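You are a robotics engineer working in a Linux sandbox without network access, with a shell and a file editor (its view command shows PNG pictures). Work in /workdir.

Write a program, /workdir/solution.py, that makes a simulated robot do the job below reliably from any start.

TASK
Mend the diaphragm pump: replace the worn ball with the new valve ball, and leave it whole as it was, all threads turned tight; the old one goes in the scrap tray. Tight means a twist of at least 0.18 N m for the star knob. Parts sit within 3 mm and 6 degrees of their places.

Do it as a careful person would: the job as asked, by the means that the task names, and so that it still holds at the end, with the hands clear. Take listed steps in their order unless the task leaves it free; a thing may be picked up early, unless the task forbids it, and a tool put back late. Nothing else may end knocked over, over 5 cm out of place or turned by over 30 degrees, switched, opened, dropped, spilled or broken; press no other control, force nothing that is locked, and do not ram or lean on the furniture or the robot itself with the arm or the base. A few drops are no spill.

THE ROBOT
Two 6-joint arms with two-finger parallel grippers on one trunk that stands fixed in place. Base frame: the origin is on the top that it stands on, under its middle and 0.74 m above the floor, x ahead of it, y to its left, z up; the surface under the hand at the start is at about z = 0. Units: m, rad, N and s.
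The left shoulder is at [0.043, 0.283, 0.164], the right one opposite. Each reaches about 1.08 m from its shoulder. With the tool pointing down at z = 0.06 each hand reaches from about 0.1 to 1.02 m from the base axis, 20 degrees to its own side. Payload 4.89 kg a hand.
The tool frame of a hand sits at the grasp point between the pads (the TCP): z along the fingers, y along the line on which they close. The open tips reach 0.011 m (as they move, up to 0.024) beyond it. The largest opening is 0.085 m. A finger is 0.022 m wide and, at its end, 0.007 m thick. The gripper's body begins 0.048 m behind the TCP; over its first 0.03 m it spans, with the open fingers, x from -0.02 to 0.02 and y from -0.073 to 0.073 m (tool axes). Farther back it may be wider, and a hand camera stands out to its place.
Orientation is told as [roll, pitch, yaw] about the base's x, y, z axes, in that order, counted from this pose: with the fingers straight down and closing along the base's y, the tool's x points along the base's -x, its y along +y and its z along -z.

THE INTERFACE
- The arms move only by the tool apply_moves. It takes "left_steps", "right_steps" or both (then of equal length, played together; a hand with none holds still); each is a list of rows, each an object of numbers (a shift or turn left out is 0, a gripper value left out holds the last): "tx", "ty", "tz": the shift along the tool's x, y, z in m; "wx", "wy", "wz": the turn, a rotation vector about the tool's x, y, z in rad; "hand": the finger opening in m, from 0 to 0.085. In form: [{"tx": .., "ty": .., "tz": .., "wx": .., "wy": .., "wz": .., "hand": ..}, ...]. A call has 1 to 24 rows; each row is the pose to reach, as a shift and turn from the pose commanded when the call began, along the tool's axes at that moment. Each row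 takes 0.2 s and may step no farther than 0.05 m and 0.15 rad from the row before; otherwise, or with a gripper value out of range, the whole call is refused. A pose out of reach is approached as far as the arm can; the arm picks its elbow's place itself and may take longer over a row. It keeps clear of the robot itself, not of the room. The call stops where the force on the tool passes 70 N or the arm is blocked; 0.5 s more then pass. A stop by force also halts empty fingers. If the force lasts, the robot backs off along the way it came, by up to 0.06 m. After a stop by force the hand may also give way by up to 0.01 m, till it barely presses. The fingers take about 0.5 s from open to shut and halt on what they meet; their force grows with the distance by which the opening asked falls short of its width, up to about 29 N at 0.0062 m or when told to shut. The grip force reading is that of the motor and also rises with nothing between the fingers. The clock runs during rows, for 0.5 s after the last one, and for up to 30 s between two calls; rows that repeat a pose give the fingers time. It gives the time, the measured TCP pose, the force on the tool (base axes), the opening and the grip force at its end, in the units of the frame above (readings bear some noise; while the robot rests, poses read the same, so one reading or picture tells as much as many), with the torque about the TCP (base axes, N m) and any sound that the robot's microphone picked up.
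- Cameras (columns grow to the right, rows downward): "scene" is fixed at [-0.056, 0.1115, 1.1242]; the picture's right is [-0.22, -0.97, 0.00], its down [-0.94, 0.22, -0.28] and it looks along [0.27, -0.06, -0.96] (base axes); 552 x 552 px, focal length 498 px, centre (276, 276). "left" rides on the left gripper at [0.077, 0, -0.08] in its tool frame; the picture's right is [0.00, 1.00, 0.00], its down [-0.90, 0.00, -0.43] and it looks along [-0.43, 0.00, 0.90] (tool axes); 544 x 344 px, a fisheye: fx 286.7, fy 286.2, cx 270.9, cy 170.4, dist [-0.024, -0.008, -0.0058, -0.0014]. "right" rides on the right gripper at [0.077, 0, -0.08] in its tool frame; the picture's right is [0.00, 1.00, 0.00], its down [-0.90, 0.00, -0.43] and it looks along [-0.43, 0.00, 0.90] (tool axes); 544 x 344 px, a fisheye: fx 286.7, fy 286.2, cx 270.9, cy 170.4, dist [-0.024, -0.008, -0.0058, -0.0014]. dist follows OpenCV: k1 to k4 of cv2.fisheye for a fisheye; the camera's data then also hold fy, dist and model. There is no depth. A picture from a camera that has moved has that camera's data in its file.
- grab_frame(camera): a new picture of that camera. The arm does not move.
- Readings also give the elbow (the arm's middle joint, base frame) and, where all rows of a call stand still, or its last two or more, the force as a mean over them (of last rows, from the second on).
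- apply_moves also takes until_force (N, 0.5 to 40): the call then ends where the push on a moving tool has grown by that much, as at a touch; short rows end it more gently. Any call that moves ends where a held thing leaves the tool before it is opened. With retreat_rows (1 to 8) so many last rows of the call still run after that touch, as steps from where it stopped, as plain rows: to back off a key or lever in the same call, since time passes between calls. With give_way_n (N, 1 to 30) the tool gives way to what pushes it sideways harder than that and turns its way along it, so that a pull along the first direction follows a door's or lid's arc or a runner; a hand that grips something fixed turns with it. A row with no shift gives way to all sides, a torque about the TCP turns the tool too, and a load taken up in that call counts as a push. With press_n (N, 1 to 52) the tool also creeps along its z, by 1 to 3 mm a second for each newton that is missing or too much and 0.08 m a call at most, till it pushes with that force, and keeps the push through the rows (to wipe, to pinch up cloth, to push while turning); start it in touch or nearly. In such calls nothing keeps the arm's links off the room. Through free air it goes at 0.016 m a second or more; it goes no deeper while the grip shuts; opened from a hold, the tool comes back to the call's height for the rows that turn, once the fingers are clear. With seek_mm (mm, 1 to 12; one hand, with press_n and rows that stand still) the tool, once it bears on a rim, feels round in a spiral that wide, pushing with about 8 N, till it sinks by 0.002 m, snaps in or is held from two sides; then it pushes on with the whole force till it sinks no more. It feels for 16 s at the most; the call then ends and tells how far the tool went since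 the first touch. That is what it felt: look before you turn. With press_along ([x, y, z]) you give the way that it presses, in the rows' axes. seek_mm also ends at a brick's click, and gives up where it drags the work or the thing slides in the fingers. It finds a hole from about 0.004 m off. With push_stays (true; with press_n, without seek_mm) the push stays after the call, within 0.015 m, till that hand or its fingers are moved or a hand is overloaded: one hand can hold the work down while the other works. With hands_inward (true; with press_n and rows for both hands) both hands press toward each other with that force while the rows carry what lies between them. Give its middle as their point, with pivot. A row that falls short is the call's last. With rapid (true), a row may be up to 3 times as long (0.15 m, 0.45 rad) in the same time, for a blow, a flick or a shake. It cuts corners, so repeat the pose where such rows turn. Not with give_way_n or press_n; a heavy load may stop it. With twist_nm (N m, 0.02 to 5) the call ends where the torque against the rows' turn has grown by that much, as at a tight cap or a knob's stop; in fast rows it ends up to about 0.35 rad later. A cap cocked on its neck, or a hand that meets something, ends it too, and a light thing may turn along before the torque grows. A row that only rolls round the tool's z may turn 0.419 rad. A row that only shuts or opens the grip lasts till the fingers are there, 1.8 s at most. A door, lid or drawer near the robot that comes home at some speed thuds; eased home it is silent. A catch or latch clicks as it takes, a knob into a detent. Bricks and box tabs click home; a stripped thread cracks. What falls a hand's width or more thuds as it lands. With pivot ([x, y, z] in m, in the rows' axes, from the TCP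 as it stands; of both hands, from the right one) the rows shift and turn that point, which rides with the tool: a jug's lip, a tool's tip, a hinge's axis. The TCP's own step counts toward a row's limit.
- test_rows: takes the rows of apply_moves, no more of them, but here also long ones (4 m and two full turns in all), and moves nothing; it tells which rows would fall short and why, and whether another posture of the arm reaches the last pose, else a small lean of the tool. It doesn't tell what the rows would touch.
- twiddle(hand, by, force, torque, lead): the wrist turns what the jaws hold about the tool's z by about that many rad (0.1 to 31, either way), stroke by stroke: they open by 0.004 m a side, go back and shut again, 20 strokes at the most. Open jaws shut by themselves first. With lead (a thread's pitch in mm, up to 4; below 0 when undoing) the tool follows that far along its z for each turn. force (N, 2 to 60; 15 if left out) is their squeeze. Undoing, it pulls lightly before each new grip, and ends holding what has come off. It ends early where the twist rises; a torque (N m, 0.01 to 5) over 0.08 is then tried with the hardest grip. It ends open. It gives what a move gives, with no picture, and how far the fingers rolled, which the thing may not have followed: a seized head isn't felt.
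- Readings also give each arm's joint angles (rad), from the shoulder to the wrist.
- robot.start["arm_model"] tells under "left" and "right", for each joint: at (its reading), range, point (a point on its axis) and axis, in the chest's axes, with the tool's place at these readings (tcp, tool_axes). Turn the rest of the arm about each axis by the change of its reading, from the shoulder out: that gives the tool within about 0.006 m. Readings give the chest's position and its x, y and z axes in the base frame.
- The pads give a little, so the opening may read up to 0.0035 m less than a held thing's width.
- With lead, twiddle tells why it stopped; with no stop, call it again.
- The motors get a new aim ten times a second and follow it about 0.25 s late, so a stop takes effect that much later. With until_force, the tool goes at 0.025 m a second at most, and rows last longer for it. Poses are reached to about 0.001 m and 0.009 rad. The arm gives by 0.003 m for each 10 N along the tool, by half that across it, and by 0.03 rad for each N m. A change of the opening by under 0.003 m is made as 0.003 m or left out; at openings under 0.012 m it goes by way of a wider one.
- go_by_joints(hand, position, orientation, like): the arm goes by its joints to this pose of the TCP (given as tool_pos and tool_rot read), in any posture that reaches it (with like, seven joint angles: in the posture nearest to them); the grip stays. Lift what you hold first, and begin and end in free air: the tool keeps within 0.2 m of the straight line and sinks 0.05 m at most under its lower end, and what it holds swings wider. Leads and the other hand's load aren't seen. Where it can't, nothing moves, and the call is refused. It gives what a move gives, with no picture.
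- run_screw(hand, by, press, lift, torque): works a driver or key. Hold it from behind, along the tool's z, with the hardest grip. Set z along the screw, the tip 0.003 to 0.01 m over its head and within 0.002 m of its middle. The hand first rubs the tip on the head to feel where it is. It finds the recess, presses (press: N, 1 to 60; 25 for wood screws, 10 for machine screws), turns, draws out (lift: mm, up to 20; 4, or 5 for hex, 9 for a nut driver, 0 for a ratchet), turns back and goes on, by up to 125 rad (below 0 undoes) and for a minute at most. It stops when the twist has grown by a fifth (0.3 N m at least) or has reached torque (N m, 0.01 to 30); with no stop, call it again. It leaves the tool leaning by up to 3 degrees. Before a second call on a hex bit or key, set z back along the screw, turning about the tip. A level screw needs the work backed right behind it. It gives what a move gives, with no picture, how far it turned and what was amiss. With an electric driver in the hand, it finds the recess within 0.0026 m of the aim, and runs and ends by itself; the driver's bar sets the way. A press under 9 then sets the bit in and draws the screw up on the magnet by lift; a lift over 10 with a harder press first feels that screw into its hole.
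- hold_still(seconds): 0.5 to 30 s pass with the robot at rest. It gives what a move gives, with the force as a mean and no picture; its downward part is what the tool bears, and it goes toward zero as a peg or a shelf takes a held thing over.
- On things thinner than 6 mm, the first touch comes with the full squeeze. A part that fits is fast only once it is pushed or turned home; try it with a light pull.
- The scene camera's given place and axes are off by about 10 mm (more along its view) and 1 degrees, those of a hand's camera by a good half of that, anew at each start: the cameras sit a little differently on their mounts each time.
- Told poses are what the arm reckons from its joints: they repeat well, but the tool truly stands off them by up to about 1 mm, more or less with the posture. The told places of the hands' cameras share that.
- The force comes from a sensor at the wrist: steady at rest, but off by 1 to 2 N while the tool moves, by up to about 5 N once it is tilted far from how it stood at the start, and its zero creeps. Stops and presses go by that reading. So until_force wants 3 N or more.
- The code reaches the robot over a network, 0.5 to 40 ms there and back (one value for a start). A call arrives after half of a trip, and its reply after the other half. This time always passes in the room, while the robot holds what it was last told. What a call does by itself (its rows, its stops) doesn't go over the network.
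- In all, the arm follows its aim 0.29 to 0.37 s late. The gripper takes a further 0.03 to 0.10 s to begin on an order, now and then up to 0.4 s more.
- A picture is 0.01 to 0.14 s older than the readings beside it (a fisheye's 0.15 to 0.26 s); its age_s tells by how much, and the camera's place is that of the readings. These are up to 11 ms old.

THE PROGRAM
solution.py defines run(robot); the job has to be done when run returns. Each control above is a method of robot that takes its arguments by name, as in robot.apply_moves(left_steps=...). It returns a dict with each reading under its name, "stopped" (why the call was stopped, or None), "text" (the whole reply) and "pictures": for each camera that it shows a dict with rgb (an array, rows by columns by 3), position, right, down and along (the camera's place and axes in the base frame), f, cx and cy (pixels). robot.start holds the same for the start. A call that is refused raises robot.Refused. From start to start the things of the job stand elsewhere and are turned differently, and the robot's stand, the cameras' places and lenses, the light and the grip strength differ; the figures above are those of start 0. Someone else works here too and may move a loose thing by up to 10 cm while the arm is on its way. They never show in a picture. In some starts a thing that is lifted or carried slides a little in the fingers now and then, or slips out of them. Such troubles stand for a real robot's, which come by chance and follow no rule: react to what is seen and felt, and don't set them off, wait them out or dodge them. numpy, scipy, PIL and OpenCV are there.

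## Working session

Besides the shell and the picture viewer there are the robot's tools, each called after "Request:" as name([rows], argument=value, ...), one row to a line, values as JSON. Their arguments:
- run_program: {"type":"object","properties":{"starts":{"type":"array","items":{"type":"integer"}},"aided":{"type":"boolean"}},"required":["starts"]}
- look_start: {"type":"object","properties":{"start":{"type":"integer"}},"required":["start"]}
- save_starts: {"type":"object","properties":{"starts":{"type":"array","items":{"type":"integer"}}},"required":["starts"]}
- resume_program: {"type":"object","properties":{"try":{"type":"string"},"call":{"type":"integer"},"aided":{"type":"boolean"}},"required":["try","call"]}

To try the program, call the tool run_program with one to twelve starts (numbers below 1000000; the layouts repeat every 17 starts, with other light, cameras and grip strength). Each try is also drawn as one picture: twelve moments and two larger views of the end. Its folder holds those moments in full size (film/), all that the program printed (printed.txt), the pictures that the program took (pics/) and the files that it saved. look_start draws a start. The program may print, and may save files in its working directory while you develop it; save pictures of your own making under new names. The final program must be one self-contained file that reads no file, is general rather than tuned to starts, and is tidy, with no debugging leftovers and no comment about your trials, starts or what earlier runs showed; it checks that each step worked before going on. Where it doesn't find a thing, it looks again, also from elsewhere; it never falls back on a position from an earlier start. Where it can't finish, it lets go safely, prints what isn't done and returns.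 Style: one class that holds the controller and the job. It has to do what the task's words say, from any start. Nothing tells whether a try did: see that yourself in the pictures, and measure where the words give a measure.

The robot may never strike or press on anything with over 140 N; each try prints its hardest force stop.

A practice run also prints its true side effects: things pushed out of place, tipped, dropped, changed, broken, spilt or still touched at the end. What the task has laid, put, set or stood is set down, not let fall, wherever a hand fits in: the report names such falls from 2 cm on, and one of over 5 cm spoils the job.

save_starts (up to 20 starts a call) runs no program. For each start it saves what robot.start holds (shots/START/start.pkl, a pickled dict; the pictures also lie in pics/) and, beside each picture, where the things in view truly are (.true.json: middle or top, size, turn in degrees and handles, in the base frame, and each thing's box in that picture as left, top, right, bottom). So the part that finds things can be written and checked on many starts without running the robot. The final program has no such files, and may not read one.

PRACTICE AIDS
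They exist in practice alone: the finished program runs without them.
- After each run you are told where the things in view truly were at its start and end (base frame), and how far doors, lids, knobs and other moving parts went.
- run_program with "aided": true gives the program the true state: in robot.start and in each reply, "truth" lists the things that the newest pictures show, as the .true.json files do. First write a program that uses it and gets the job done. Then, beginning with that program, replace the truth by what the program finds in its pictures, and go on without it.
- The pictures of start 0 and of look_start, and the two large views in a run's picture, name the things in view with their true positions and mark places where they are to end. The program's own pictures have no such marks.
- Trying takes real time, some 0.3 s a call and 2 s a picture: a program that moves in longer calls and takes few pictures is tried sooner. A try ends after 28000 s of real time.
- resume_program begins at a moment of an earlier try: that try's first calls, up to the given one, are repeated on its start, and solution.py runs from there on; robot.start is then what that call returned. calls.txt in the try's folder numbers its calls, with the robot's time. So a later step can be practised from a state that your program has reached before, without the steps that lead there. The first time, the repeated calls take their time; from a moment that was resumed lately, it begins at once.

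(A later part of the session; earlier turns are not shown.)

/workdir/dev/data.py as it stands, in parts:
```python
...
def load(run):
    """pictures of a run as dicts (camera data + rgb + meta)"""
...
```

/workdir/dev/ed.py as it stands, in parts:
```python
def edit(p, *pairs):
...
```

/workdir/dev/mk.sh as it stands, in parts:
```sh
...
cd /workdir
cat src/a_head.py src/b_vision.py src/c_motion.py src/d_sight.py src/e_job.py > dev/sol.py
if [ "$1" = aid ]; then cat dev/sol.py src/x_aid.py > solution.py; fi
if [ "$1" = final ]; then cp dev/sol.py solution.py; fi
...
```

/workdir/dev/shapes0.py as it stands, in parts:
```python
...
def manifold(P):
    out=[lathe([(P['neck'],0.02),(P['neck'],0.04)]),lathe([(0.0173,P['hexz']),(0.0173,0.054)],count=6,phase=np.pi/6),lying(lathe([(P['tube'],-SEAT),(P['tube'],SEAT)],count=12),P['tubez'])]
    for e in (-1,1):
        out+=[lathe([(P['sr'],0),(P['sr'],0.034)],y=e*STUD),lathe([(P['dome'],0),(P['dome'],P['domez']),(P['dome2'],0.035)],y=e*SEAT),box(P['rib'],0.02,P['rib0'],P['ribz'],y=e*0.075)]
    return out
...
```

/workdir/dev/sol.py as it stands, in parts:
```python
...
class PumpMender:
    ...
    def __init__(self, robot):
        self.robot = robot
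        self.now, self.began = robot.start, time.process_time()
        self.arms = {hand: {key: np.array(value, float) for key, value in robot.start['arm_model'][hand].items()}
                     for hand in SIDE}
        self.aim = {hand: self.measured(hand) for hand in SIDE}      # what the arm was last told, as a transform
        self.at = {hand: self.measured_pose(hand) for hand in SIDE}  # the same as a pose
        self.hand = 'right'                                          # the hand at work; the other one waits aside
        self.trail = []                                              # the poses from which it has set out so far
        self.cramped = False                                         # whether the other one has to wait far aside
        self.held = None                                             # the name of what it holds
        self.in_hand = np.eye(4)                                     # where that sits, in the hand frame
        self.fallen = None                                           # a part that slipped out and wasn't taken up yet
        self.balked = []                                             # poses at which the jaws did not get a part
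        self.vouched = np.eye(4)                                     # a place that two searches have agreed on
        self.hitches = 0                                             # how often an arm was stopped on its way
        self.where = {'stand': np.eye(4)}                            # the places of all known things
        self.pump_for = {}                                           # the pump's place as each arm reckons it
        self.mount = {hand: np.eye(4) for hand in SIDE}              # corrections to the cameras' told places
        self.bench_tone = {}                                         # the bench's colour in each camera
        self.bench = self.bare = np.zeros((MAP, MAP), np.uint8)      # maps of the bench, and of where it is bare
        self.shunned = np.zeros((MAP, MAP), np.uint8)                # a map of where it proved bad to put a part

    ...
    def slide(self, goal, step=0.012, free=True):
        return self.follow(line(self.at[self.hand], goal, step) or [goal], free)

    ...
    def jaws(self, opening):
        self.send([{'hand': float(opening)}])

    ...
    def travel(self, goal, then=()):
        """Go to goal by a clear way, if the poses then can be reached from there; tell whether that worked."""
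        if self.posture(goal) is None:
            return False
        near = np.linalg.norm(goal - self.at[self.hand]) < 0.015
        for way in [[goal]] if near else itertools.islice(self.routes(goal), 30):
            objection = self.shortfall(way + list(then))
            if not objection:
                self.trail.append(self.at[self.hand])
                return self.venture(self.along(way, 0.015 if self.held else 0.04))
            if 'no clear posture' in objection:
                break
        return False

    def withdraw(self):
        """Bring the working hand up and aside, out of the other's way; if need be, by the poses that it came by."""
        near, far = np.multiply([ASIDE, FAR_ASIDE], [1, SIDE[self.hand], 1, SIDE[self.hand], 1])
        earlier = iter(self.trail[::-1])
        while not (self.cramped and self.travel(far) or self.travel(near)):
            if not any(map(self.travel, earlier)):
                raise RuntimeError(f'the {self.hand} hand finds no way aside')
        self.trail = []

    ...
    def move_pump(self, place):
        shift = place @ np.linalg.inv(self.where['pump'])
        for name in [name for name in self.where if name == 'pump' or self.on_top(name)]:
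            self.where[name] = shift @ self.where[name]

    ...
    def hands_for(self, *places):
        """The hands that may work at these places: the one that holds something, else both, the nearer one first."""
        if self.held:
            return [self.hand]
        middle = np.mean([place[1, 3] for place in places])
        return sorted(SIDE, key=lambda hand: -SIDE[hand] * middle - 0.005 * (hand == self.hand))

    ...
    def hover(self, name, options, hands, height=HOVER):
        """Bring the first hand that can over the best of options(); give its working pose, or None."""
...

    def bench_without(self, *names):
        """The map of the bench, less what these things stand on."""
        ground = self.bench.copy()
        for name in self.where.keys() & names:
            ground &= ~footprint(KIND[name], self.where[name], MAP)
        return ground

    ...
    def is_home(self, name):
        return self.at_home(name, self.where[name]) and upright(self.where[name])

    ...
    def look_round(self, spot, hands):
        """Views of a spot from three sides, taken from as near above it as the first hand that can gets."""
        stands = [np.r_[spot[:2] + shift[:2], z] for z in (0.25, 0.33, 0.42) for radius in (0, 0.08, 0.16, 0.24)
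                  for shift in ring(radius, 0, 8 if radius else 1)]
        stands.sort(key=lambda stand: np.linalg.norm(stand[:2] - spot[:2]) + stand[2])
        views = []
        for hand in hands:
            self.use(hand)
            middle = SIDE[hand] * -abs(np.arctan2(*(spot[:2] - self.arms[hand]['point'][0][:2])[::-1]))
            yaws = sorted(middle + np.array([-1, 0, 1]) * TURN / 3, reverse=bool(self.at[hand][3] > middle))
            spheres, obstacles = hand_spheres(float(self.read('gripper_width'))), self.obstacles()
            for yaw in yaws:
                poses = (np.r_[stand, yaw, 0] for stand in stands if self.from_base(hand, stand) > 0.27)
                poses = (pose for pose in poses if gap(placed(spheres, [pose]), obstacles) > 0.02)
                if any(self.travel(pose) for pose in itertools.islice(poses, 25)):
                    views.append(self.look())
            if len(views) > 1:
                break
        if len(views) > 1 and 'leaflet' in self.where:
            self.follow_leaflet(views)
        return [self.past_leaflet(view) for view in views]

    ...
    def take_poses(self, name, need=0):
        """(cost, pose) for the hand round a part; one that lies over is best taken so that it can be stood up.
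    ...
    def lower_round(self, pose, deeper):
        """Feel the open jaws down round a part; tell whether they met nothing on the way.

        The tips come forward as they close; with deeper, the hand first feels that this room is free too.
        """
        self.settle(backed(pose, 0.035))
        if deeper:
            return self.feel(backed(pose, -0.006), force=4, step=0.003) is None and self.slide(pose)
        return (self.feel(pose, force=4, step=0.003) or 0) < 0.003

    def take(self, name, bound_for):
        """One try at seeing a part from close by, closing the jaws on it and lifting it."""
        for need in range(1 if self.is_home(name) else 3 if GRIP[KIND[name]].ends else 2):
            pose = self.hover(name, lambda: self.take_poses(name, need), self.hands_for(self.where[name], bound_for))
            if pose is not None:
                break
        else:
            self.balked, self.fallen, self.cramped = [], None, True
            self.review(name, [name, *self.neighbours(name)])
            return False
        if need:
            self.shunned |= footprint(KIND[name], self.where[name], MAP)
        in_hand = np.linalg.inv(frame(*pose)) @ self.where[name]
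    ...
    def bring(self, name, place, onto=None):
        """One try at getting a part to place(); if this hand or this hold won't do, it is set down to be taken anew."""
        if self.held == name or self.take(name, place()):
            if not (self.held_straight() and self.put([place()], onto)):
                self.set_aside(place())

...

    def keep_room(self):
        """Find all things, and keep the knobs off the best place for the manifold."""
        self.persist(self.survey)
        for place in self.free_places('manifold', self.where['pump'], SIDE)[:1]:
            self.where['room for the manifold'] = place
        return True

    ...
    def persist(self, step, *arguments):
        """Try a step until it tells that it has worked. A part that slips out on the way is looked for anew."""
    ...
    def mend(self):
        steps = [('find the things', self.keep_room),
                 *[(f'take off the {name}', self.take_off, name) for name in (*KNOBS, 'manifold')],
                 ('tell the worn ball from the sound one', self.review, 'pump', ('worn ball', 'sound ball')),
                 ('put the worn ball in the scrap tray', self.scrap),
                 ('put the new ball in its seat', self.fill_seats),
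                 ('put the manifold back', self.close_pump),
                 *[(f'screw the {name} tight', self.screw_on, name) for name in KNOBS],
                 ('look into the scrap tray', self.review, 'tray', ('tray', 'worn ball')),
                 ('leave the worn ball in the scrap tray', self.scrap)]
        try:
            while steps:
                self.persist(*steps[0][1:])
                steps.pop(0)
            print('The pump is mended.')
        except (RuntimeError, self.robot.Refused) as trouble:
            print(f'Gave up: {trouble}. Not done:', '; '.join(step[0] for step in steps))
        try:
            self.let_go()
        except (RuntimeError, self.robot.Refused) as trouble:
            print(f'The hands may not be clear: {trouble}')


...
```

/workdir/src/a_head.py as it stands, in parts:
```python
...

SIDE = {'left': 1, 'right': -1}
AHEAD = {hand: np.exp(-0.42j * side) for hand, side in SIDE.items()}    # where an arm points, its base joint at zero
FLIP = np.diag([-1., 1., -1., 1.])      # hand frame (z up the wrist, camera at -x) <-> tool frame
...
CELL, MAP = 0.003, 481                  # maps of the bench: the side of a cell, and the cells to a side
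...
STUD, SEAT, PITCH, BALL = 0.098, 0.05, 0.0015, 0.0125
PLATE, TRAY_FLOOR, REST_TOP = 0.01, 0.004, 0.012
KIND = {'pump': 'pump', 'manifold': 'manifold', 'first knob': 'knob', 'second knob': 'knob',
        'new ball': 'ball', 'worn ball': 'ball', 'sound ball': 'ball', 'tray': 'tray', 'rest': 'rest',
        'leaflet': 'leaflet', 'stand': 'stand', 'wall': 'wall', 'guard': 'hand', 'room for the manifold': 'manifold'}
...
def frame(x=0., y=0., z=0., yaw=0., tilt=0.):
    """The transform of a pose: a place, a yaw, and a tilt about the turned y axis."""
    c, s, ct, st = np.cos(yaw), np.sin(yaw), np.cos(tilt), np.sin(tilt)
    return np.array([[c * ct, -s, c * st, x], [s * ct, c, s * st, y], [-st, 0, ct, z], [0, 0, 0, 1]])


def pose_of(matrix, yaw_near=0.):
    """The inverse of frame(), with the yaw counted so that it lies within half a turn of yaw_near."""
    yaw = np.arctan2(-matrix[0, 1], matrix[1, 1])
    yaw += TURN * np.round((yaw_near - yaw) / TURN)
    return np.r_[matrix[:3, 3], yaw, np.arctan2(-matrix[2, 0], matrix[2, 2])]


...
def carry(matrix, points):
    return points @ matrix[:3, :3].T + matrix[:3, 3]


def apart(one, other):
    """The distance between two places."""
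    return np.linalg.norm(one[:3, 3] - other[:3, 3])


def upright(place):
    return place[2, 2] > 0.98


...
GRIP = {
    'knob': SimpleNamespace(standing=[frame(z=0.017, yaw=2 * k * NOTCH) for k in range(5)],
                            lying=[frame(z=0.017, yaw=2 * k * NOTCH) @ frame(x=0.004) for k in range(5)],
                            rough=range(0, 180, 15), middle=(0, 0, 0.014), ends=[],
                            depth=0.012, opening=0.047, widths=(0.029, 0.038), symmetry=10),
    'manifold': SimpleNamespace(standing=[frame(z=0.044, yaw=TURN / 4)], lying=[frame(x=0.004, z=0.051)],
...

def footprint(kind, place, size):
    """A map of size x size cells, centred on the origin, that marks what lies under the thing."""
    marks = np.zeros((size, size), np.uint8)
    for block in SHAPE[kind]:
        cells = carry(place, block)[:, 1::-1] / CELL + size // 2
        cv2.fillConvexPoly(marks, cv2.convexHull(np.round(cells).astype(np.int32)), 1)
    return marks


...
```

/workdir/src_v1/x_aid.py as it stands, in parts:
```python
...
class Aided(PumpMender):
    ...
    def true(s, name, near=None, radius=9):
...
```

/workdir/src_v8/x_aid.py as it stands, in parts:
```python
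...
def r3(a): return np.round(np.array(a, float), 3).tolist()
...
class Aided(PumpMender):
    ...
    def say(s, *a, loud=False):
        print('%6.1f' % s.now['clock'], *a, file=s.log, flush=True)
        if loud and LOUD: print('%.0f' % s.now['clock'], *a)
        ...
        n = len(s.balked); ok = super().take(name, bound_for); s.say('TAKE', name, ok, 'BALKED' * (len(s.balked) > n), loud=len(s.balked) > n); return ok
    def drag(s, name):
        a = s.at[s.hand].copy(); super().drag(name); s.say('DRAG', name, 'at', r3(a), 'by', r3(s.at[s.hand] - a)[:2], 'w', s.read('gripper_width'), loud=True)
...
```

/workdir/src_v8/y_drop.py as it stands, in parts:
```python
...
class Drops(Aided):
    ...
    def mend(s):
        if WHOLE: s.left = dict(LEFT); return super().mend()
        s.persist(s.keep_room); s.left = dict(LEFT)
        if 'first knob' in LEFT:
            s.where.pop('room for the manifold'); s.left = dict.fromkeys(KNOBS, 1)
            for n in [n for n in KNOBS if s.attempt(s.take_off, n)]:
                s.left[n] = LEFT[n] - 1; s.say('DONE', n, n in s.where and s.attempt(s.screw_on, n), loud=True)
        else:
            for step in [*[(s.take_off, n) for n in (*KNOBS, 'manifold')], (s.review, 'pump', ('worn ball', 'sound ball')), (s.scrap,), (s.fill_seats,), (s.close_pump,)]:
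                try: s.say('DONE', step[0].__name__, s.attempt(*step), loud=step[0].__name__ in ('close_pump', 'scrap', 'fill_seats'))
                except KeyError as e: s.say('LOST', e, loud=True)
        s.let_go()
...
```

```bash
cd /workdir; ls runs | tail -8; ls runs/$(ls runs | tail -1) | head -30; cat dev/ed.py; cat dev/fake.py | head -60
```

```text
045_start244
045_start245
045_start246
045_start247
045_start248
045_start249
045_start250
045_start251
calls.txt
film
film.png
pics
printed.txt
solution.py
def edit(p, *pairs):
    s=open('/workdir/'+p).read()
    for a,b in pairs:
        if isinstance(a,tuple):
            i=s.index(a[0]); j=s.index(a[1],i) if a[1] else len(s); s=s[:i]+b+s[j:]
        else:
            assert s.count(a)==1,(p,a,s.count(a)); s=s.replace(a,b)
    open('/workdir/'+p,'w').write(s)
# kinematic stand-in for quick planner checks (no physics)
import pickle,sys,time,numpy as np
sys.path.insert(0,'/workdir')
import solution as S
st=pickle.load(open('/workdir/shots/0/start.pkl','rb'))
class R: start=st
m=S.PumpMender(R())
t=time.time()
for h,p,q in [('left',[0.165,0.148,0.185,-3.456,0],[0.721,-0.543,0,2.372,1.829,1.567,-2.728]),('right',[0.023,-0.101,0.028,1.57,0],[1.251,-0.094,0,2.606,2.512,1.566,-0.318])]:
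    print(np.round(m.posture(h,np.array(p))[0],3),q)
print(time.time()-t, m.at, len(S.hand_shape(0.04)), len(S.load_shape('manifold')))
```

Request:
look_start(start=3)

```text
clock: 0.0
left_tool_pos: [0.4532, 0.1408, 0.441]
left_tool_rot: [0.0, 0.0, 0.001]
left_force: [0.2, 0.1, 0.0]
left_ft_torque: [-0.01, 0.02, 0.0]
left_gripper_width: 0.0853
left_gripper_force: 0.0
left_joint angles: [0.335, -0.04, 0.0, 1.367, 1.326, 1.571, 0.337]
left_elbow: [0.042, 0.4188, 0.589]
right_tool_pos: [0.4324, -0.1952, 0.439]
right_tool_rot: [0.0, 0.0, 0.0]
right_force: [0.0, 0.1, 0.0]
right_ft_torque: [-0.02, -0.01, 0.0]
right_gripper_width: 0.0853
right_gripper_force: 0.0
right_joint angles: [0.23, -0.157, 0.0, 1.477, 1.319, 1.571, 0.23]
right_elbow: [-0.0059, -0.428, 0.5839]
chest position: [0.0003, 0.0001, 0.1639]
chest axes: [[1.0, 0.0004, 0.0], [-0.0004, 1.0, 0.0], [0.0, 0.0, 1.0]]
pictures: runs/046_start3/pics/000_scene.png, runs/046_start3/pics/000_right.png, runs/046_start3/pics/000_left.png
```

View /workdir/runs/046_start3/pics/000_scene.png

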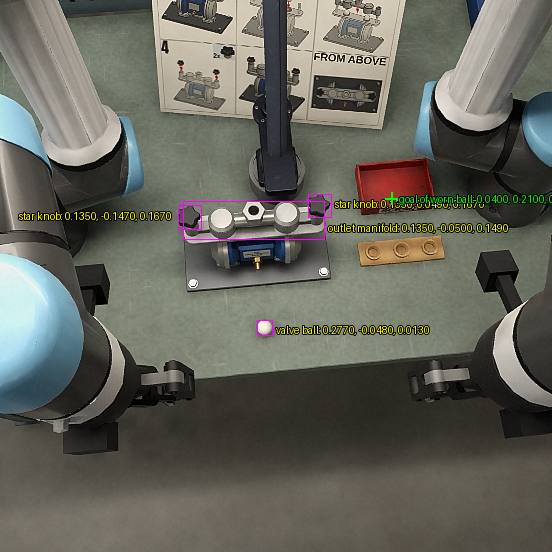

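View /workdir/runs/045_start241/film.png

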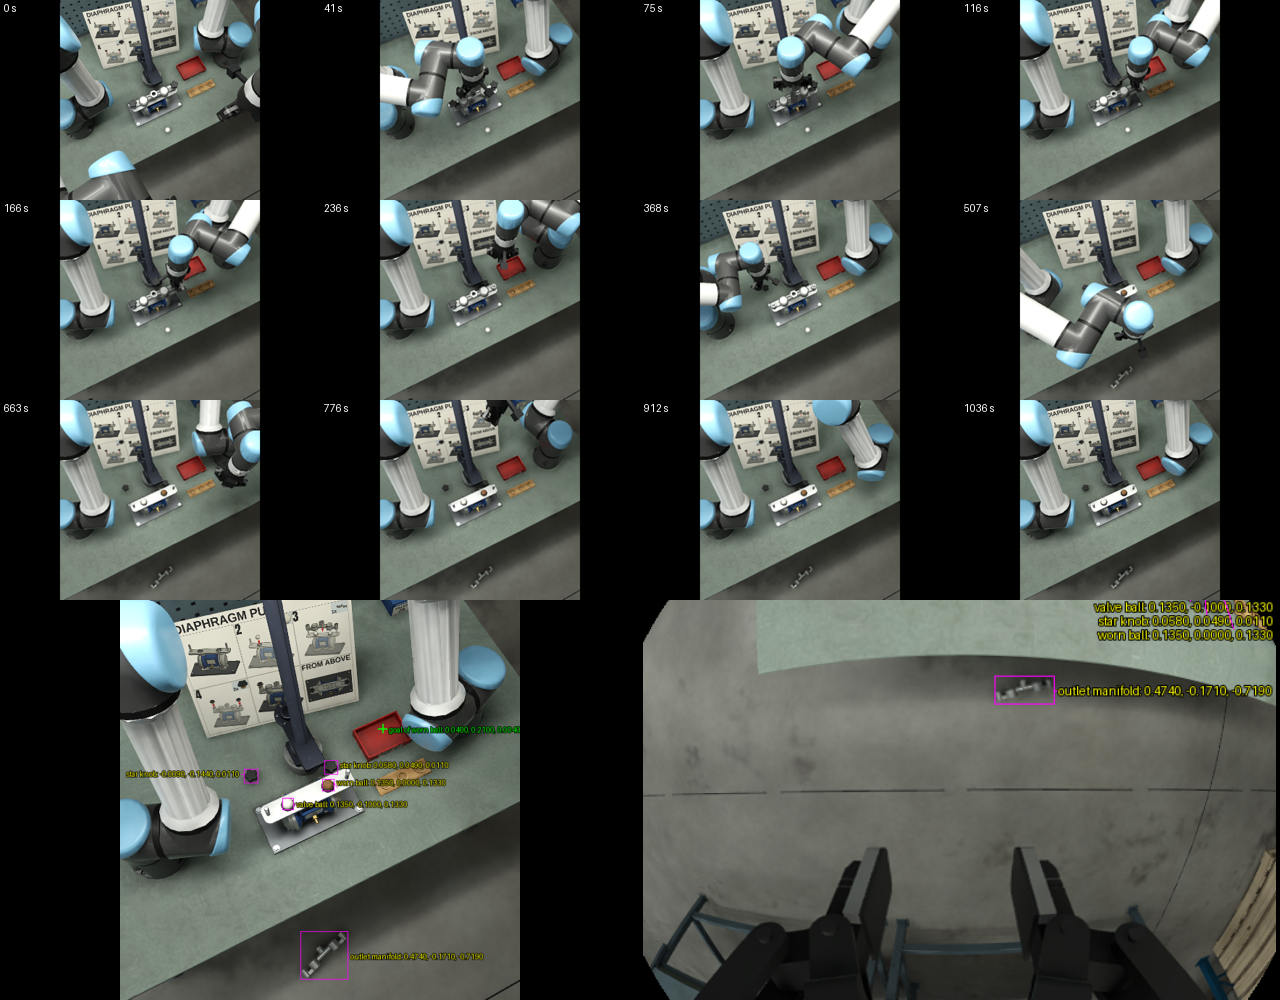

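```bash
cd /workdir; python3 - <<'E'
import json,glob
for s in range(17):
    f=f'shots/{s}/pics/000_scene.true.json'
    fs=glob.glob(f'shots/{s}/**/*.true.json',recursive=True)
    seen={}
    for f in fs:
        d=json.load(open(f)); d=d if isinstance(d,list) else d.get('things',d)
        for t in d:
            if t['name'] in('valve ball','ball rest','outlet manifold','scrap tray'): seen[t['name']]=(t.get('centre') or t.get('top'),t.get('yaw'))
    print(s,seen)
E
grep -h "DROP manifold" runs/*/log.txt 2>/dev/null | tail -60
```

```text
0 {'valve ball': ([0.023, -0.101, 0.013], 16.0), 'outlet manifold': ([0.165, 0.05, 0.149], -90.0), 'scrap tray': ([0.26, -0.21, 0.004], -90.0)}
1 {'valve ball': ([0.255, 0.09, 0.013], -129.0), 'outlet manifold': ([0.165, 0.05, 0.149], -90.0), 'scrap tray': ([0.26, -0.21, 0.004], -90.0)}
2 {'valve ball': ([0.071, -0.13, 0.013], -61.0), 'outlet manifold': ([0.165, 0.05, 0.149], -90.0), 'scrap tray': ([0.26, -0.21, 0.004], -90.0)}
3 {'valve ball': ([0.277, -0.048, 0.013], 137.0), 'outlet manifold': ([0.135, -0.05, 0.149], 90.0), 'scrap tray': ([0.04, 0.21, 0.004], 90.0)}
4 {'valve ball': ([0.051, -0.067, 0.013], -44.0), 'outlet manifold': ([0.165, 0.05, 0.149], -90.0), 'scrap tray': ([0.227, -0.18, 0.004], 93.0)}
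5 {'valve ball': ([0.04, 0.095, 0.013], -82.0), 'outlet manifold': ([0.165, 0.05, 0.149], -90.0), 'scrap tray': ([0.26, -0.21, 0.014], -90.0)}
6 {'valve ball': ([0.047, -0.181, 0.013], 46.0), 'outlet manifold': ([0.165, 0.05, 0.149], -90.0), 'scrap tray': ([0.26, -0.21, 0.014], -90.0)}
7 {'valve ball': ([0.255, -0.1, 0.013], 118.0), 'outlet manifold': ([0.165, 0.05, 0.149], -90.0), 'scrap tray': ([0.26, -0.21, 0.014], -90.0)}
8 {'valve ball': ([0.253, 0.045, 0.013], 154.0), 'outlet manifold': ([0.135, -0.05, 0.149], 90.0), 'scrap tray': ([0.04, 0.21, 0.004], 90.0)}
9 {'valve ball': ([0.337, 0.041, 0.013], -111.0), 'outlet manifold': ([0.165, 0.05, 0.149], -90.0), 'scrap tray': ([0.26, -0.21, 0.004], -90.0)}
10 {'valve ball': ([0.263, -0.064, 0.013], 123.0), 'outlet manifold': ([0.165, 0.05, 0.149], -90.0), 'scrap tray': ([0.26, -0.21, 0.004], -90.0)}
11 {'valve ball': ([0.228, 0.175, 0.013], 155.0), 'outlet manifold': ([0.135, -0.05, 0.149], 90.0), 'scrap tray': ([0.04, 0.21, 0.004], 90.0)}
12 {'valve ball': ([0.251, 0.079, 0.013], 27.0), 'outlet manifold': ([0.165, 0.05, 0.149], -90.0), 'scrap tray': ([0.26, -0.21, 0.004], -90.0)}
13 {'valve ball': ([0.068, -0.143, 0.013], -35.0), 'outlet manifold': ([0.165, 0.05, 0.149], -90.0), 'scrap tray': ([0.26, -0.21, 0.004], -90.0)}
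14 {'valve ball': ([0.287, -0.052, 0.013], -60.0), 'outlet manifold': ([0.135, -0.05, 0.149], 90.0), 'scrap tray': ([0.04, 0.21, 0.004], 90.0)}
15 {'valve ball': ([0.257, -0.148, 0.013], -97.0), 'outlet manifold': ([0.135, -0.05, 0.149], 90.0), 'scrap tray': ([0.04, 0.21, 0.004], 90.0)}
16 {'valve ball': ([0.279, 0.015, 0.013], -169.0), 'outlet manifold': ([0.165, 0.05, 0.149], -90.0), 'scrap tray': ([0.26, -0.21, 0.004], -90.0)}
 531.5 DROP manifold from [0.28, 0.234, 0.085] to ([0.248, 0.247, 0.021], 90, 'way 0.034')
 376.5 DROP manifold from [0.224, -0.049, 0.087] to ([0.225, -0.048, 0.027], 0, 'way 0.001')
 603.7 DROP manifold from [0.216, -0.056, 0.154] to ([1.034, 0.015, -0.719], 90, 'way 0.822')
 363.5 DROP manifold from [0.19, 0.036, 0.182] to ([0.165, 0.05, 0.149], 0, 'way 0.028')
 408.3 DROP manifold from [0.191, 0.063, 0.233] to ([0.165, 0.05, 0.149], 0, 'way 0.029')
 373.2 DROP manifold from [0.279, 0.048, 0.06] to ([0.279, 0.048, 0.027], 0, 'way 0.000')
 531.5 DROP manifold from [0.224, 0.045, 0.159] to ([0.32, 0.03, 0.021], 90, 'way 0.097')
 418.6 DROP manifold from [0.231, -0.139, 0.06] to ([0.227, -0.157, 0.027], 0, 'way 0.019')
 665.4 DROP manifold from [0.184, -0.078, 0.182] to ([-0.192, -0.463, -0.713], 0, 'way 0.538')
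 365.9 DROP manifold from [0.257, 0.035, 0.061] to ([0.239, 0.037, 0.027], 0, 'way 0.018')
 532.5 DROP manifold from [0.208, 0.016, 0.168] to ([0.591, -0.138, -0.719], 90, 'way 0.413')
 371.8 DROP manifold from [0.233, 0.118, 0.182] to ([0.363, 0.094, 0.021], 90, 'way 0.132')
 365.4 DROP manifold from [0.302, 0.043, 0.06] to ([0.268, 0.045, 0.027], 0, 'way 0.034')
 513.5 DROP manifold from [0.167, 0.049, 0.182] to ([0.331, 0.125, 0.021], 90, 'way 0.181')
 706.5 DROP manifold from [0.243, 0.108, 0.154] to ([0.284, 0.106, 0.021], 90, 'way 0.041')
 408.7 DROP manifold from [0.214, 0.022, 0.182] to ([0.314, 0.036, 0.027], 0, 'way 0.101')
 368.4 DROP manifold from [0.263, 0.075, 0.154] to ([0.271, 0.074, 0.027], 0, 'way 0.008')
 508.1 DROP manifold from [0.245, 0.064, 0.085] to ([0.272, 0.073, 0.027], 0, 'way 0.029')
 568.0 DROP manifold from [0.191, 0.052, 0.182] to ([0.392, 0.088, 0.027], 0, 'way 0.205')
 376.8 DROP manifold from [0.189, 0.015, 0.183] to ([0.287, 0.042, 0.021], 90, 'way 0.102')
 643.4 DROP manifold from [0.135, -0.049, 0.182] to ([0.862, -0.291, -0.713], 0, 'way 0.766')
 412.6 DROP manifold from [0.253, 0.05, 0.115] to ([0.253, 0.049, 0.027], 0, 'way 0.001')
 714.4 DROP manifold from [0.345, 0.165, 0.182] to ([0.356, 0.192, 0.027], 0, 'way 0.029')
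 844.6 DROP manifold from [0.286, 0.176, 0.141] to ([0.296, 0.167, 0.027], 0, 'way 0.013')
 366.2 DROP manifold from [0.236, 0.048, 0.182] to ([0.275, 0.097, 0.021], 90, 'way 0.063')
 701.9 DROP manifold from [0.368, 0.389, 0.06] to ([0.315, 0.413, 0.021], 90, 'way 0.058')
 994.4 DROP manifold from [0.402, -0.263, 0.06] to ([0.41, -0.277, 0.027], 0, 'way 0.016')
 358.1 DROP manifold from [0.29, 0.05, 0.06] to ([0.279, 0.047, 0.027], 0, 'way 0.011')
 552.5 DROP manifold from [0.2, 0.036, 0.182] to ([0.312, -0.01, 0.021], 90, 'way 0.121')
 897.4 DROP manifold from [0.226, 0.035, 0.135] to ([0.336, 0.028, 0.027], 0, 'way 0.110')
 357.3 DROP manifold from [0.221, 0.069, 0.182] to ([0.368, 0.047, 0.021], 90, 'way 0.149')
 758.3 DROP manifold from [0.328, 0.198, 0.111] to ([0.339, 0.218, 0.027], 0, 'way 0.023')
 891.3 DROP manifold from [0.271, 0.141, 0.06] to ([0.237, 0.149, 0.023], 85, 'way 0.035')
 379.0 DROP manifold from [0.246, -0.113, 0.088] to ([0.237, -0.116, 0.027], 0, 'way 0.010')
 590.4 DROP manifold from [0.25, -0.102, 0.11] to ([0.27, -0.118, 0.027], 0, 'way 0.026')
 649.9 DROP manifold from [0.27, -0.117, 0.098] to ([0.263, -0.114, 0.027], 0, 'way 0.008')
 374.7 DROP manifold from [0.25, 0.05, 0.112] to ([0.352, 0.06, 0.021], 90, 'way 0.102')
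 624.3 DROP manifold from [0.211, 0.08, 0.182] to ([0.281, 0.137, 0.021], 90, 'way 0.091')
 381.6 DROP manifold from [0.322, -0.083, 0.207] to ([0.298, -0.06, 0.027], 0, 'way 0.033')
 555.0 DROP manifold from [0.269, -0.028, 0.127] to ([0.261, -0.021, 0.027], 0, 'way 0.011')
 370.4 DROP manifold from [0.191, 0.046, 0.182] to ([0.166, 0.05, 0.149], 0, 'way 0.026')
 407.8 DROP manifold from [0.279, 0.047, 0.114] to ([0.244, 0.047, 0.023], 85, 'way 0.035')
 369.8 DROP manifold from [0.271, 0.068, 0.155] to ([0.317, 0.046, 0.021], 90, 'way 0.051')
 611.3 DROP manifold from [0.322, 0.298, 0.135] to ([0.321, 0.298, 0.027], 0, 'way 0.001')
 371.7 DROP manifold from [0.263, 0.046, 0.182] to ([0.389, 0.045, 0.021], 90, 'way 0.126')
 650.7 DROP manifold from [0.189, 0.043, 0.181] to ([0.364, -0.021, 0.021], 90, 'way 0.187')
 468.2 DROP manifold from [0.277, 0.027, 0.141] to ([0.346, 0.0, 0.021], 90, 'way 0.074')
 790.8 DROP manifold from [0.164, 0.05, 0.182] to ([0.372, 0.01, 0.027], 0, 'way 0.211')
 371.7 DROP manifold from [0.269, 0.076, 0.182] to ([0.425, 0.08, 0.021], 90, 'way 0.156')
 751.5 DROP manifold from [0.239, 0.06, 0.124] to ([0.336, 0.048, 0.021], 90, 'way 0.098')
 379.9 DROP manifold from [0.229, 0.122, 0.183] to ([0.267, 0.153, 0.021], 90, 'way 0.049')
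 757.1 DROP manifold from [0.245, 0.108, 0.182] to ([0.281, 0.12, 0.021], 90, 'way 0.038')
 378.1 DROP manifold from [0.276, 0.103, 0.101] to ([0.248, 0.103, 0.023], 85, 'way 0.028')
 661.5 DROP manifold from [0.166, 0.049, 0.182] to ([0.332, 0.073, 0.021], 90, 'way 0.168')
 367.8 DROP manifold from [0.191, 0.036, 0.183] to ([0.165, 0.05, 0.149], 0, 'way 0.030')
 418.0 DROP manifold from [0.358, 0.289, 0.232] to ([0.246, 0.253, 0.021], 90, 'way 0.117')
 365.6 DROP manifold from [0.22, 0.045, 0.182] to ([0.327, -0.001, 0.021], 90, 'way 0.116')
 615.2 DROP manifold from [0.33, 0.234, 0.135] to ([0.308, 0.274, 0.027], 0, 'way 0.046')
 370.1 DROP manifold from [0.224, 0.107, 0.182] to ([0.236, 0.072, 0.03], 63, 'way 0.037')
 994.6 DROP manifold from [0.192, 0.064, 0.182] to ([0.317, 0.134, 0.021], 90, 'way 0.144')
```

```bash
cd /workdir; cat > /tmp/e.py <<'E'
from ed import edit
edit('src/a_head.py',
("""SIDE = {'left': 1, 'right': -1}
""","""SIDE, OTHER = {'left': 1, 'right': -1}, {'left': 'right', 'right': 'left'}
"""))
edit('src/c_motion.py',
("""        self.trail = []                                              # the poses from which it has set out so far
        self.cramped = False                                         # whether the other one has to wait far aside
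""","""        self.cramped = False                                         # whether the other one has to wait far aside
        self.trail = {hand: [] for hand in SIDE}                     # the poses from which a hand has set out so far
"""),
("""# the name of what it holds""","""# the name of what the working hand holds"""),
("self.trail.append(self.at[self.hand])","self.trail[self.hand].append(self.at[self.hand])"),
("earlier = iter(self.trail[::-1])","earlier = iter(self.trail[self.hand][::-1])"),
("""        self.trail = []

    def use(self, hand):
        \"\"\"Make this hand the working one, and take the pump to be where its arm reckons it.\"\"\"
        if hand != self.hand:
            self.withdraw()
            self.hand = hand
            if hand in self.pump_for:
                self.move_pump(self.pump_for[hand])
""","""        self.trail[self.hand] = []

    def use(self, hand, guarded=False):
        \"\"\"Make this hand the working one, and take the pump to be where its arm reckons it.

        The other hand goes aside, or else stays where it is as a guard.
        \"\"\"
        if hand != self.hand:
            if guarded:
                self.where['guard'] = self.aim[self.hand]
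            else:
                self.withdraw()
                self.where.pop('guard', None)
            self.hand = hand
            if hand in self.pump_for:
                self.move_pump(self.pump_for[hand])

    def relieve_guard(self):
        if 'guard' in self.where and not self.held:
            self.use(OTHER[self.hand])
"""))
edit('src/d_sight.py',
("""        views = []
        for hand in hands:
            self.use(hand)
            middle =""","""        self.relieve_guard()
        views = []
        for hand in hands:
            self.use(hand)
            middle ="""),
("""    def bench_without(self, *names):""","""    def brink(self):
        \"\"\"The bench's edge before the pump's free flank, with x outward; None if no falling part would get so far.\"\"\"
        pump = self.where['pump']
        outward = pump @ frame(yaw=np.pi * (pump[:3, 0] @ pump[:3, 3] < 0))
        places = (outward @ frame(x) for x in np.arange(0.15, 0.3, CELL))
        return next((place for place in places if not self.bench[tuple(cell_of(place[:2, 3]))]), None)

    def bench_without(self, *names):"""))
edit('src/a_head.py',
("""def footprint(kind, place, size):""","""def cell_of(points, size=MAP):
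    return np.round(points / CELL + size // 2).astype(np.int32)


def footprint(kind, place, size):"""),
("""        cells = carry(place, block)[:, 1::-1] / CELL + size // 2
        cv2.fillConvexPoly(marks, cv2.convexHull(np.round(cells).astype(np.int32)), 1)
""","""        cv2.fillConvexPoly(marks, cv2.convexHull(cell_of(carry(place, block)[:, 1::-1], size)), 1)
"""))
edit('src/e_job.py',
("""    def take(self, name, bound_for):
        \"\"\"One try at seeing a part from close by, closing the jaws on it and lifting it.\"\"\"
        for need in range(1 if self.is_home(name) else 3 if GRIP[KIND[name]].ends else 2):
            pose = self.hover(name, lambda: self.take_poses(name, need), self.hands_for(self.where[name], bound_for))
""","""    def post_guard(self, name, worker):
        \"\"\"Where the manifold is to be carried near the bench's edge, stand the spare hand there to stop a tumble.\"\"\"
        brink, place = self.brink(), self.where[name]
        if name != 'manifold' or brink is None or not upright(place) or (np.linalg.inv(brink) @ place)[0, 3] > -0.07:
            self.relieve_guard()
        elif 'guard' not in self.where:
            post = pose_of(brink @ frame(x=-0.005, z=0.025, yaw=np.pi, tilt=-0.6))
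            pose = self.hover(name, lambda: [(0, post)], [OTHER[worker]])
            if pose is not None:
                self.jaws(0.085)
                self.use(worker, guarded=self.lower_round(pose, deeper=False))

    def take(self, name, bound_for):
        \"\"\"One try at seeing a part from close by, closing the jaws on it and lifting it.\"\"\"
        hands = self.hands_for(self.where[name], bound_for)
        self.post_guard(name, hands[0])
        for need in range(1 if self.is_home(name) else 3 if GRIP[KIND[name]].ends else 2):
            pose = self.hover(name, lambda: self.take_poses(name, need), hands)
"""),
("""    def keep_room(self):
        \"\"\"Find all things, and keep the knobs off the best place for the manifold.\"\"\"
        self.persist(self.survey)
""","""    def shelter_ball(self):
        \"\"\"One try at getting the new ball onto its rest, if it lies between the pump and a near edge of the bench.\"\"\"
        brink, ball = self.brink(), self.where['new ball']
        if brink is None or 'rest' not in self.where:
            return True
        x, y, _ = carry(np.linalg.inv(brink), ball[:3, 3])
        if not self.held and (max(abs(x), abs(y)) > 0.2 or apart(ball, self.where['rest']) < 0.03):
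            return True
        self.bring('new ball', lambda: self.where['rest'] @ frame(z=REST_TOP + BALL), onto='rest')
        return False

    def keep_room(self):
        \"\"\"Keep the knobs off the best place for the manifold.\"\"\"
"""),
("""        self.slide(pose)
        self.withdraw()
""","""        self.slide(pose)
        self.relieve_guard()
        self.withdraw()
"""),
("""        steps = [('find the things', self.keep_room),
""","""        steps = [('find the things', self.survey),
                 ('keep the new ball from harm', self.shelter_ball),
                 ('find room for the manifold', self.keep_room),
"""))
edit('src/y_drop.py',
("s.persist(s.keep_room); s.left","s.persist(s.survey); s.persist(s.shelter_ball); s.persist(s.keep_room); s.left"))
edit('src/x_aid.py',
("""    def drag(s, name):""","""    def post_guard(s, name, worker):
        was = 'guard' in s.where; super().post_guard(name, worker)
        if name == 'manifold' and s.brink() is not None and not was: s.say('GUARD', 'guard' in s.where and r3(s.at[OTHER[s.hand]]), 'brink', r3(s.brink()[:2, 3]), loud=True)
    def drag(s, name):"""))
E
cd dev; PYTHONPATH=.:$PYTHONPATH python3 /tmp/e.py; cd ..; sh dev/mk.sh aid; python3 -c "import solution"; awk 'length>120' dev/sol.py
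```

```text
(no output)
```

Request:
run_program(starts=[3,8,11,14,15], aided=true)

```text
start 3: the program ran to its end; ended at 927 s after 635 calls; force stops 0; side effects: none; picture: runs/047_start3/film.png
truly, at the start (base frame, m): valve ball middle [0.277, -0.048, 0.013], turned 137.0 degrees; outlet manifold middle [0.135, -0.05, 0.149], turned 90.0 degrees; star knob middle [0.135, -0.147, 0.167], turned 90.0 degrees; star knob middle [0.135, 0.049, 0.167], turned 90.0 degrees; scrap tray top [0.04, 0.21, 0.004], turned 90.0 degrees
truly, at the end (base frame, m): outlet manifold middle [0.135, -0.05, 0.149], turned 90.0 degrees; star knob middle [0.134, -0.148, 0.167], turned -178.0 degrees; star knob middle [0.136, 0.048, 0.167], turned -3.0 degrees; worn ball middle [0.039, 0.211, 0.017], turned 29.0 degrees; scrap tray top [0.04, 0.21, 0.004], turned 90.0 degrees
117 AGAIN new ball [0.159, 0.206, 0.025] err [-0.6, -0.1, 5.5] yaw 0.0 tilt 0/19 [(0.91, 1.0)]
415 GUARD [0.345, -0.05, 0.025, -3.142, -0.6] brink [0.35, -0.05]
524 AGAIN new ball [0.159, 0.207, 0.025] err [-0.8, 0.9, 5.5] yaw 0.0 tilt 0/19 [(0.93, 1.0)]
595 GUARD [0.345, -0.05, 0.025, -3.142, -0.6] brink [0.35, -0.05]
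The pump is mended.
END 926 cpu 32

start 8: the program ran to its end; ended at 910 s after 639 calls; force stops 0; side effects: none; picture: runs/047_start8/film.png
truly, at the start (base frame, m): valve ball middle [0.253, 0.045, 0.013], turned 154.0 degrees; outlet manifold middle [0.135, -0.05, 0.149], turned 90.0 degrees; star knob middle [0.135, -0.147, 0.167], turned 90.0 degrees; star knob middle [0.135, 0.049, 0.167], turned 90.0 degrees; scrap tray top [0.04, 0.21, 0.004], turned 90.0 degrees
truly, at the end (base frame, m): outlet manifold middle [0.135, -0.05, 0.149], turned 90.0 degrees; star knob middle [0.135, -0.147, 0.167], turned 121.0 degrees; star knob middle [0.135, 0.047, 0.167], turned -105.0 degrees; worn ball middle [0.038, 0.208, 0.017], turned 29.0 degrees; scrap tray top [0.04, 0.21, 0.004], turned 90.0 degrees
118 AGAIN new ball [0.16, 0.207, 0.025] err [-0.4, 0.6, 5.5] yaw 0.0 tilt 0/21 [(0.96, 1.0)]
404 GUARD [0.348, -0.05, 0.025, -3.145, -0.6] brink [0.353, -0.05]
512 AGAIN new ball [0.159, 0.207, 0.025] err [-1.3, 1.3, 5.5] yaw 0.0 tilt 0/21 [(0.97, 1.0)]
583 GUARD [0.348, -0.05, 0.025, -3.145, -0.6] brink [0.353, -0.05]
The pump is mended.
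END 910 cpu 34

start 11: the program ran to its end; ended at 876 s after 618 calls; force stops 0; side effects: none; picture: runs/047_start11/film.png
truly, at the start (base frame, m): valve ball middle [0.228, 0.175, 0.013], turned 155.0 degrees; outlet manifold middle [0.135, -0.05, 0.149], turned 90.0 degrees; star knob middle [0.135, -0.147, 0.167], turned 90.0 degrees; star knob middle [0.135, 0.049, 0.167], turned 90.0 degrees; scrap tray top [0.04, 0.21, 0.004], turned 90.0 degrees
truly, at the end (base frame, m): outlet manifold middle [0.135, -0.05, 0.149], turned 90.0 degrees; star knob middle [0.134, -0.147, 0.167], turned 137.0 degrees; star knob middle [0.135, 0.047, 0.167], turned -61.0 degrees; worn ball middle [0.041, 0.212, 0.017], turned 134.0 degrees; scrap tray top [0.04, 0.21, 0.004], turned 90.0 degrees
376 GUARD [0.35, -0.051, 0.025, -3.141, -0.6] brink [0.355, -0.051]
555 GUARD [0.35, -0.051, 0.025, -3.141, -0.6] brink [0.355, -0.051]
The pump is mended.
END 876 cpu 32

start 14: the program ran to its end; ended at 1159 s after 787 calls; force stops 0; side effects: none; picture: runs/047_start14/film.png
truly, at the start (base frame, m): valve ball middle [0.287, -0.052, 0.013], turned -60.0 degrees; outlet manifold middle [0.135, -0.05, 0.149], turned 90.0 degrees; star knob middle [0.135, -0.147, 0.167], turned 90.0 degrees; star knob middle [0.135, 0.049, 0.167], turned 90.0 degrees; scrap tray top [0.04, 0.21, 0.004], turned 90.0 degrees
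truly, at the end (base frame, m): outlet manifold middle [0.135, -0.05, 0.149], turned -90.0 degrees; star knob middle [0.134, -0.148, 0.167], turned 178.0 degrees; star knob middle [0.136, 0.048, 0.167], turned -1.0 degrees; worn ball middle [0.04, 0.207, 0.017], turned 46.0 degrees; scrap tray top [0.04, 0.21, 0.004], turned 90.0 degrees
106 SEARCH rest [0.16, 0.204, 0.0] [(-0.0, 1.0)]
139 AGAIN new ball [0.159, 0.202, 0.025] err [-1.7, -4.0, 5.5] yaw 0.0 tilt 0/8 [(0.64, 1.0)]
434 GUARD [0.349, -0.05, 0.025, -3.142, -0.6] brink [0.354, -0.05]
544 AGAIN new ball [0.16, 0.206, 0.025] err [-0.9, 0.1, 5.5] yaw 0.0 tilt 0/8 [(0.97, 1.0)]
547 AGAIN new ball [0.16, 0.206, 0.025] err [-0.9, 0.3, 5.5] yaw 0.0 tilt 0/8 [(0.95, 1.0)]
618 GUARD [0.349, -0.05, 0.025, -3.142, -0.6] brink [0.354, -0.05]
635 STOP stopped in row 4 (right hand): the held thing left the tool; the commanded pose is now the measured one [0.223, -0.052, 0.142, -1.565, -0.005]
the manifold slipped out
635 SEARCH manifold [0.223, -0.052, 0.0] []
666 FOUND after 3 manifold [0.271, -0.052, 0.021] err [-3.2, -1.7, 0.2] yaw 0.4 tilt 90/90 [(0.58, 0.1), (0.55, 0.0)]
685 GUARD False brink [0.354, -0.05]
692 SEARCH manifold [0.271, -0.052, 0.021] [(0.07, 0.0)]
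708 FOUND after 3 manifold [0.271, -0.052, 0.021] err [-3.3, -1.6, 0.2] yaw 0.5 tilt 90/90 [(0.68, 0.0), (0.25, -0.3)]
727 GUARD False brink [0.354, -0.05]
732 AGAIN manifold [0.271, -0.052, 0.021] err [-3.3, -1.6, 0.2] yaw 0.5 tilt 90/90 [(0.07, 0.0)]
758 SEARCH manifold [0.243, -0.054, 0.0] []
814 GUARD [0.349, -0.05, 0.025, -3.142, -0.6] brink [0.354, -0.05]
The pump is mended.
END 1159 cpu 58

start 15: the program ran to its end; ended at 1142 s after 799 calls; force stops 0; side effects: none; picture: runs/047_start15/film.png
truly, at the start (base frame, m): valve ball middle [0.257, -0.148, 0.013], turned -97.0 degrees; outlet manifold middle [0.135, -0.05, 0.149], turned 90.0 degrees; star knob middle [0.135, -0.147, 0.167], turned 90.0 degrees; star knob middle [0.135, 0.049, 0.167], turned 90.0 degrees; scrap tray top [0.04, 0.21, 0.004], turned 90.0 degrees
truly, at the end (base frame, m): outlet manifold middle [0.135, -0.05, 0.149], turned 90.0 degrees; star knob middle [0.134, -0.148, 0.167], turned 162.0 degrees; star knob middle [0.134, 0.048, 0.167], turned -179.0 degrees; worn ball middle [0.04, 0.207, 0.017], turned 45.0 degrees; scrap tray top [0.04, 0.21, 0.004], turned 90.0 degrees
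104 SEARCH rest [0.16, 0.204, 0.0] [(-0.02, 1.0)]
137 AGAIN new ball [0.159, 0.201, 0.025] err [-1.3, -3.6, 5.5] yaw 0.0 tilt 0/36 [(0.67, 1.0)]
418 GUARD [0.349, -0.05, 0.025, -3.141, -0.6] brink [0.354, -0.05]
439 STOP stopped in row 18 (right hand): the held thing left the tool; the commanded pose is now the measured one [0.252, -0.008, 0.132, -1.573, -0.0]
the manifold slipped out
439 SEARCH manifold [0.252, -0.008, 0.0] []
470 FOUND after 3 manifold [0.278, -0.011, 0.021] err [-1.0, 0.3, 0.2] yaw 0.4 tilt 90/90 [(0.55, 0.0), (0.29, 1.0)]
530 AGAIN new ball [0.16, 0.206, 0.025] err [0.2, 1.0, 5.5] yaw 0.0 tilt 0/36 [(0.95, 1.0)]
533 AGAIN new ball [0.16, 0.206, 0.025] err [-0.0, 1.2, 5.5] yaw 0.0 tilt 0/36 [(0.9, 1.0)]
577 GUARD False brink [0.354, -0.05]
583 SEARCH manifold [0.278, -0.011, 0.021] [(-0.09, 0.0)]
623 FOUND after 6 manifold [0.286, 0.068, 0.021] err [-0.7, -0.5, 0.2] yaw -0.1 tilt 90/90 [(0.68, 0.0), (0.27, -0.4)]
651 GUARD False brink [0.354, -0.05]
666 SEARCH manifold [0.286, 0.068, 0.021] [(0.14, 0.0)]
682 FOUND after 3 manifold [0.286, 0.069, 0.021] err [-0.6, -0.5, 0.2] yaw -0.1 tilt 90/90 [(0.64, 0.0), (0.26, -0.3)]
712 GUARD False brink [0.354, -0.05]
727 AGAIN manifold [0.286, 0.069, 0.021] err [-0.6, -0.5, 0.2] yaw -0.1 tilt 90/90 [(0.16, 0.0)]
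748 SEARCH manifold [0.27, 0.126, 0.0] []
801 GUARD [0.349, -0.05, 0.025, 3.142, -0.6] brink [0.354, -0.05]
The pump is mended.
END 1142 cpu 70
```

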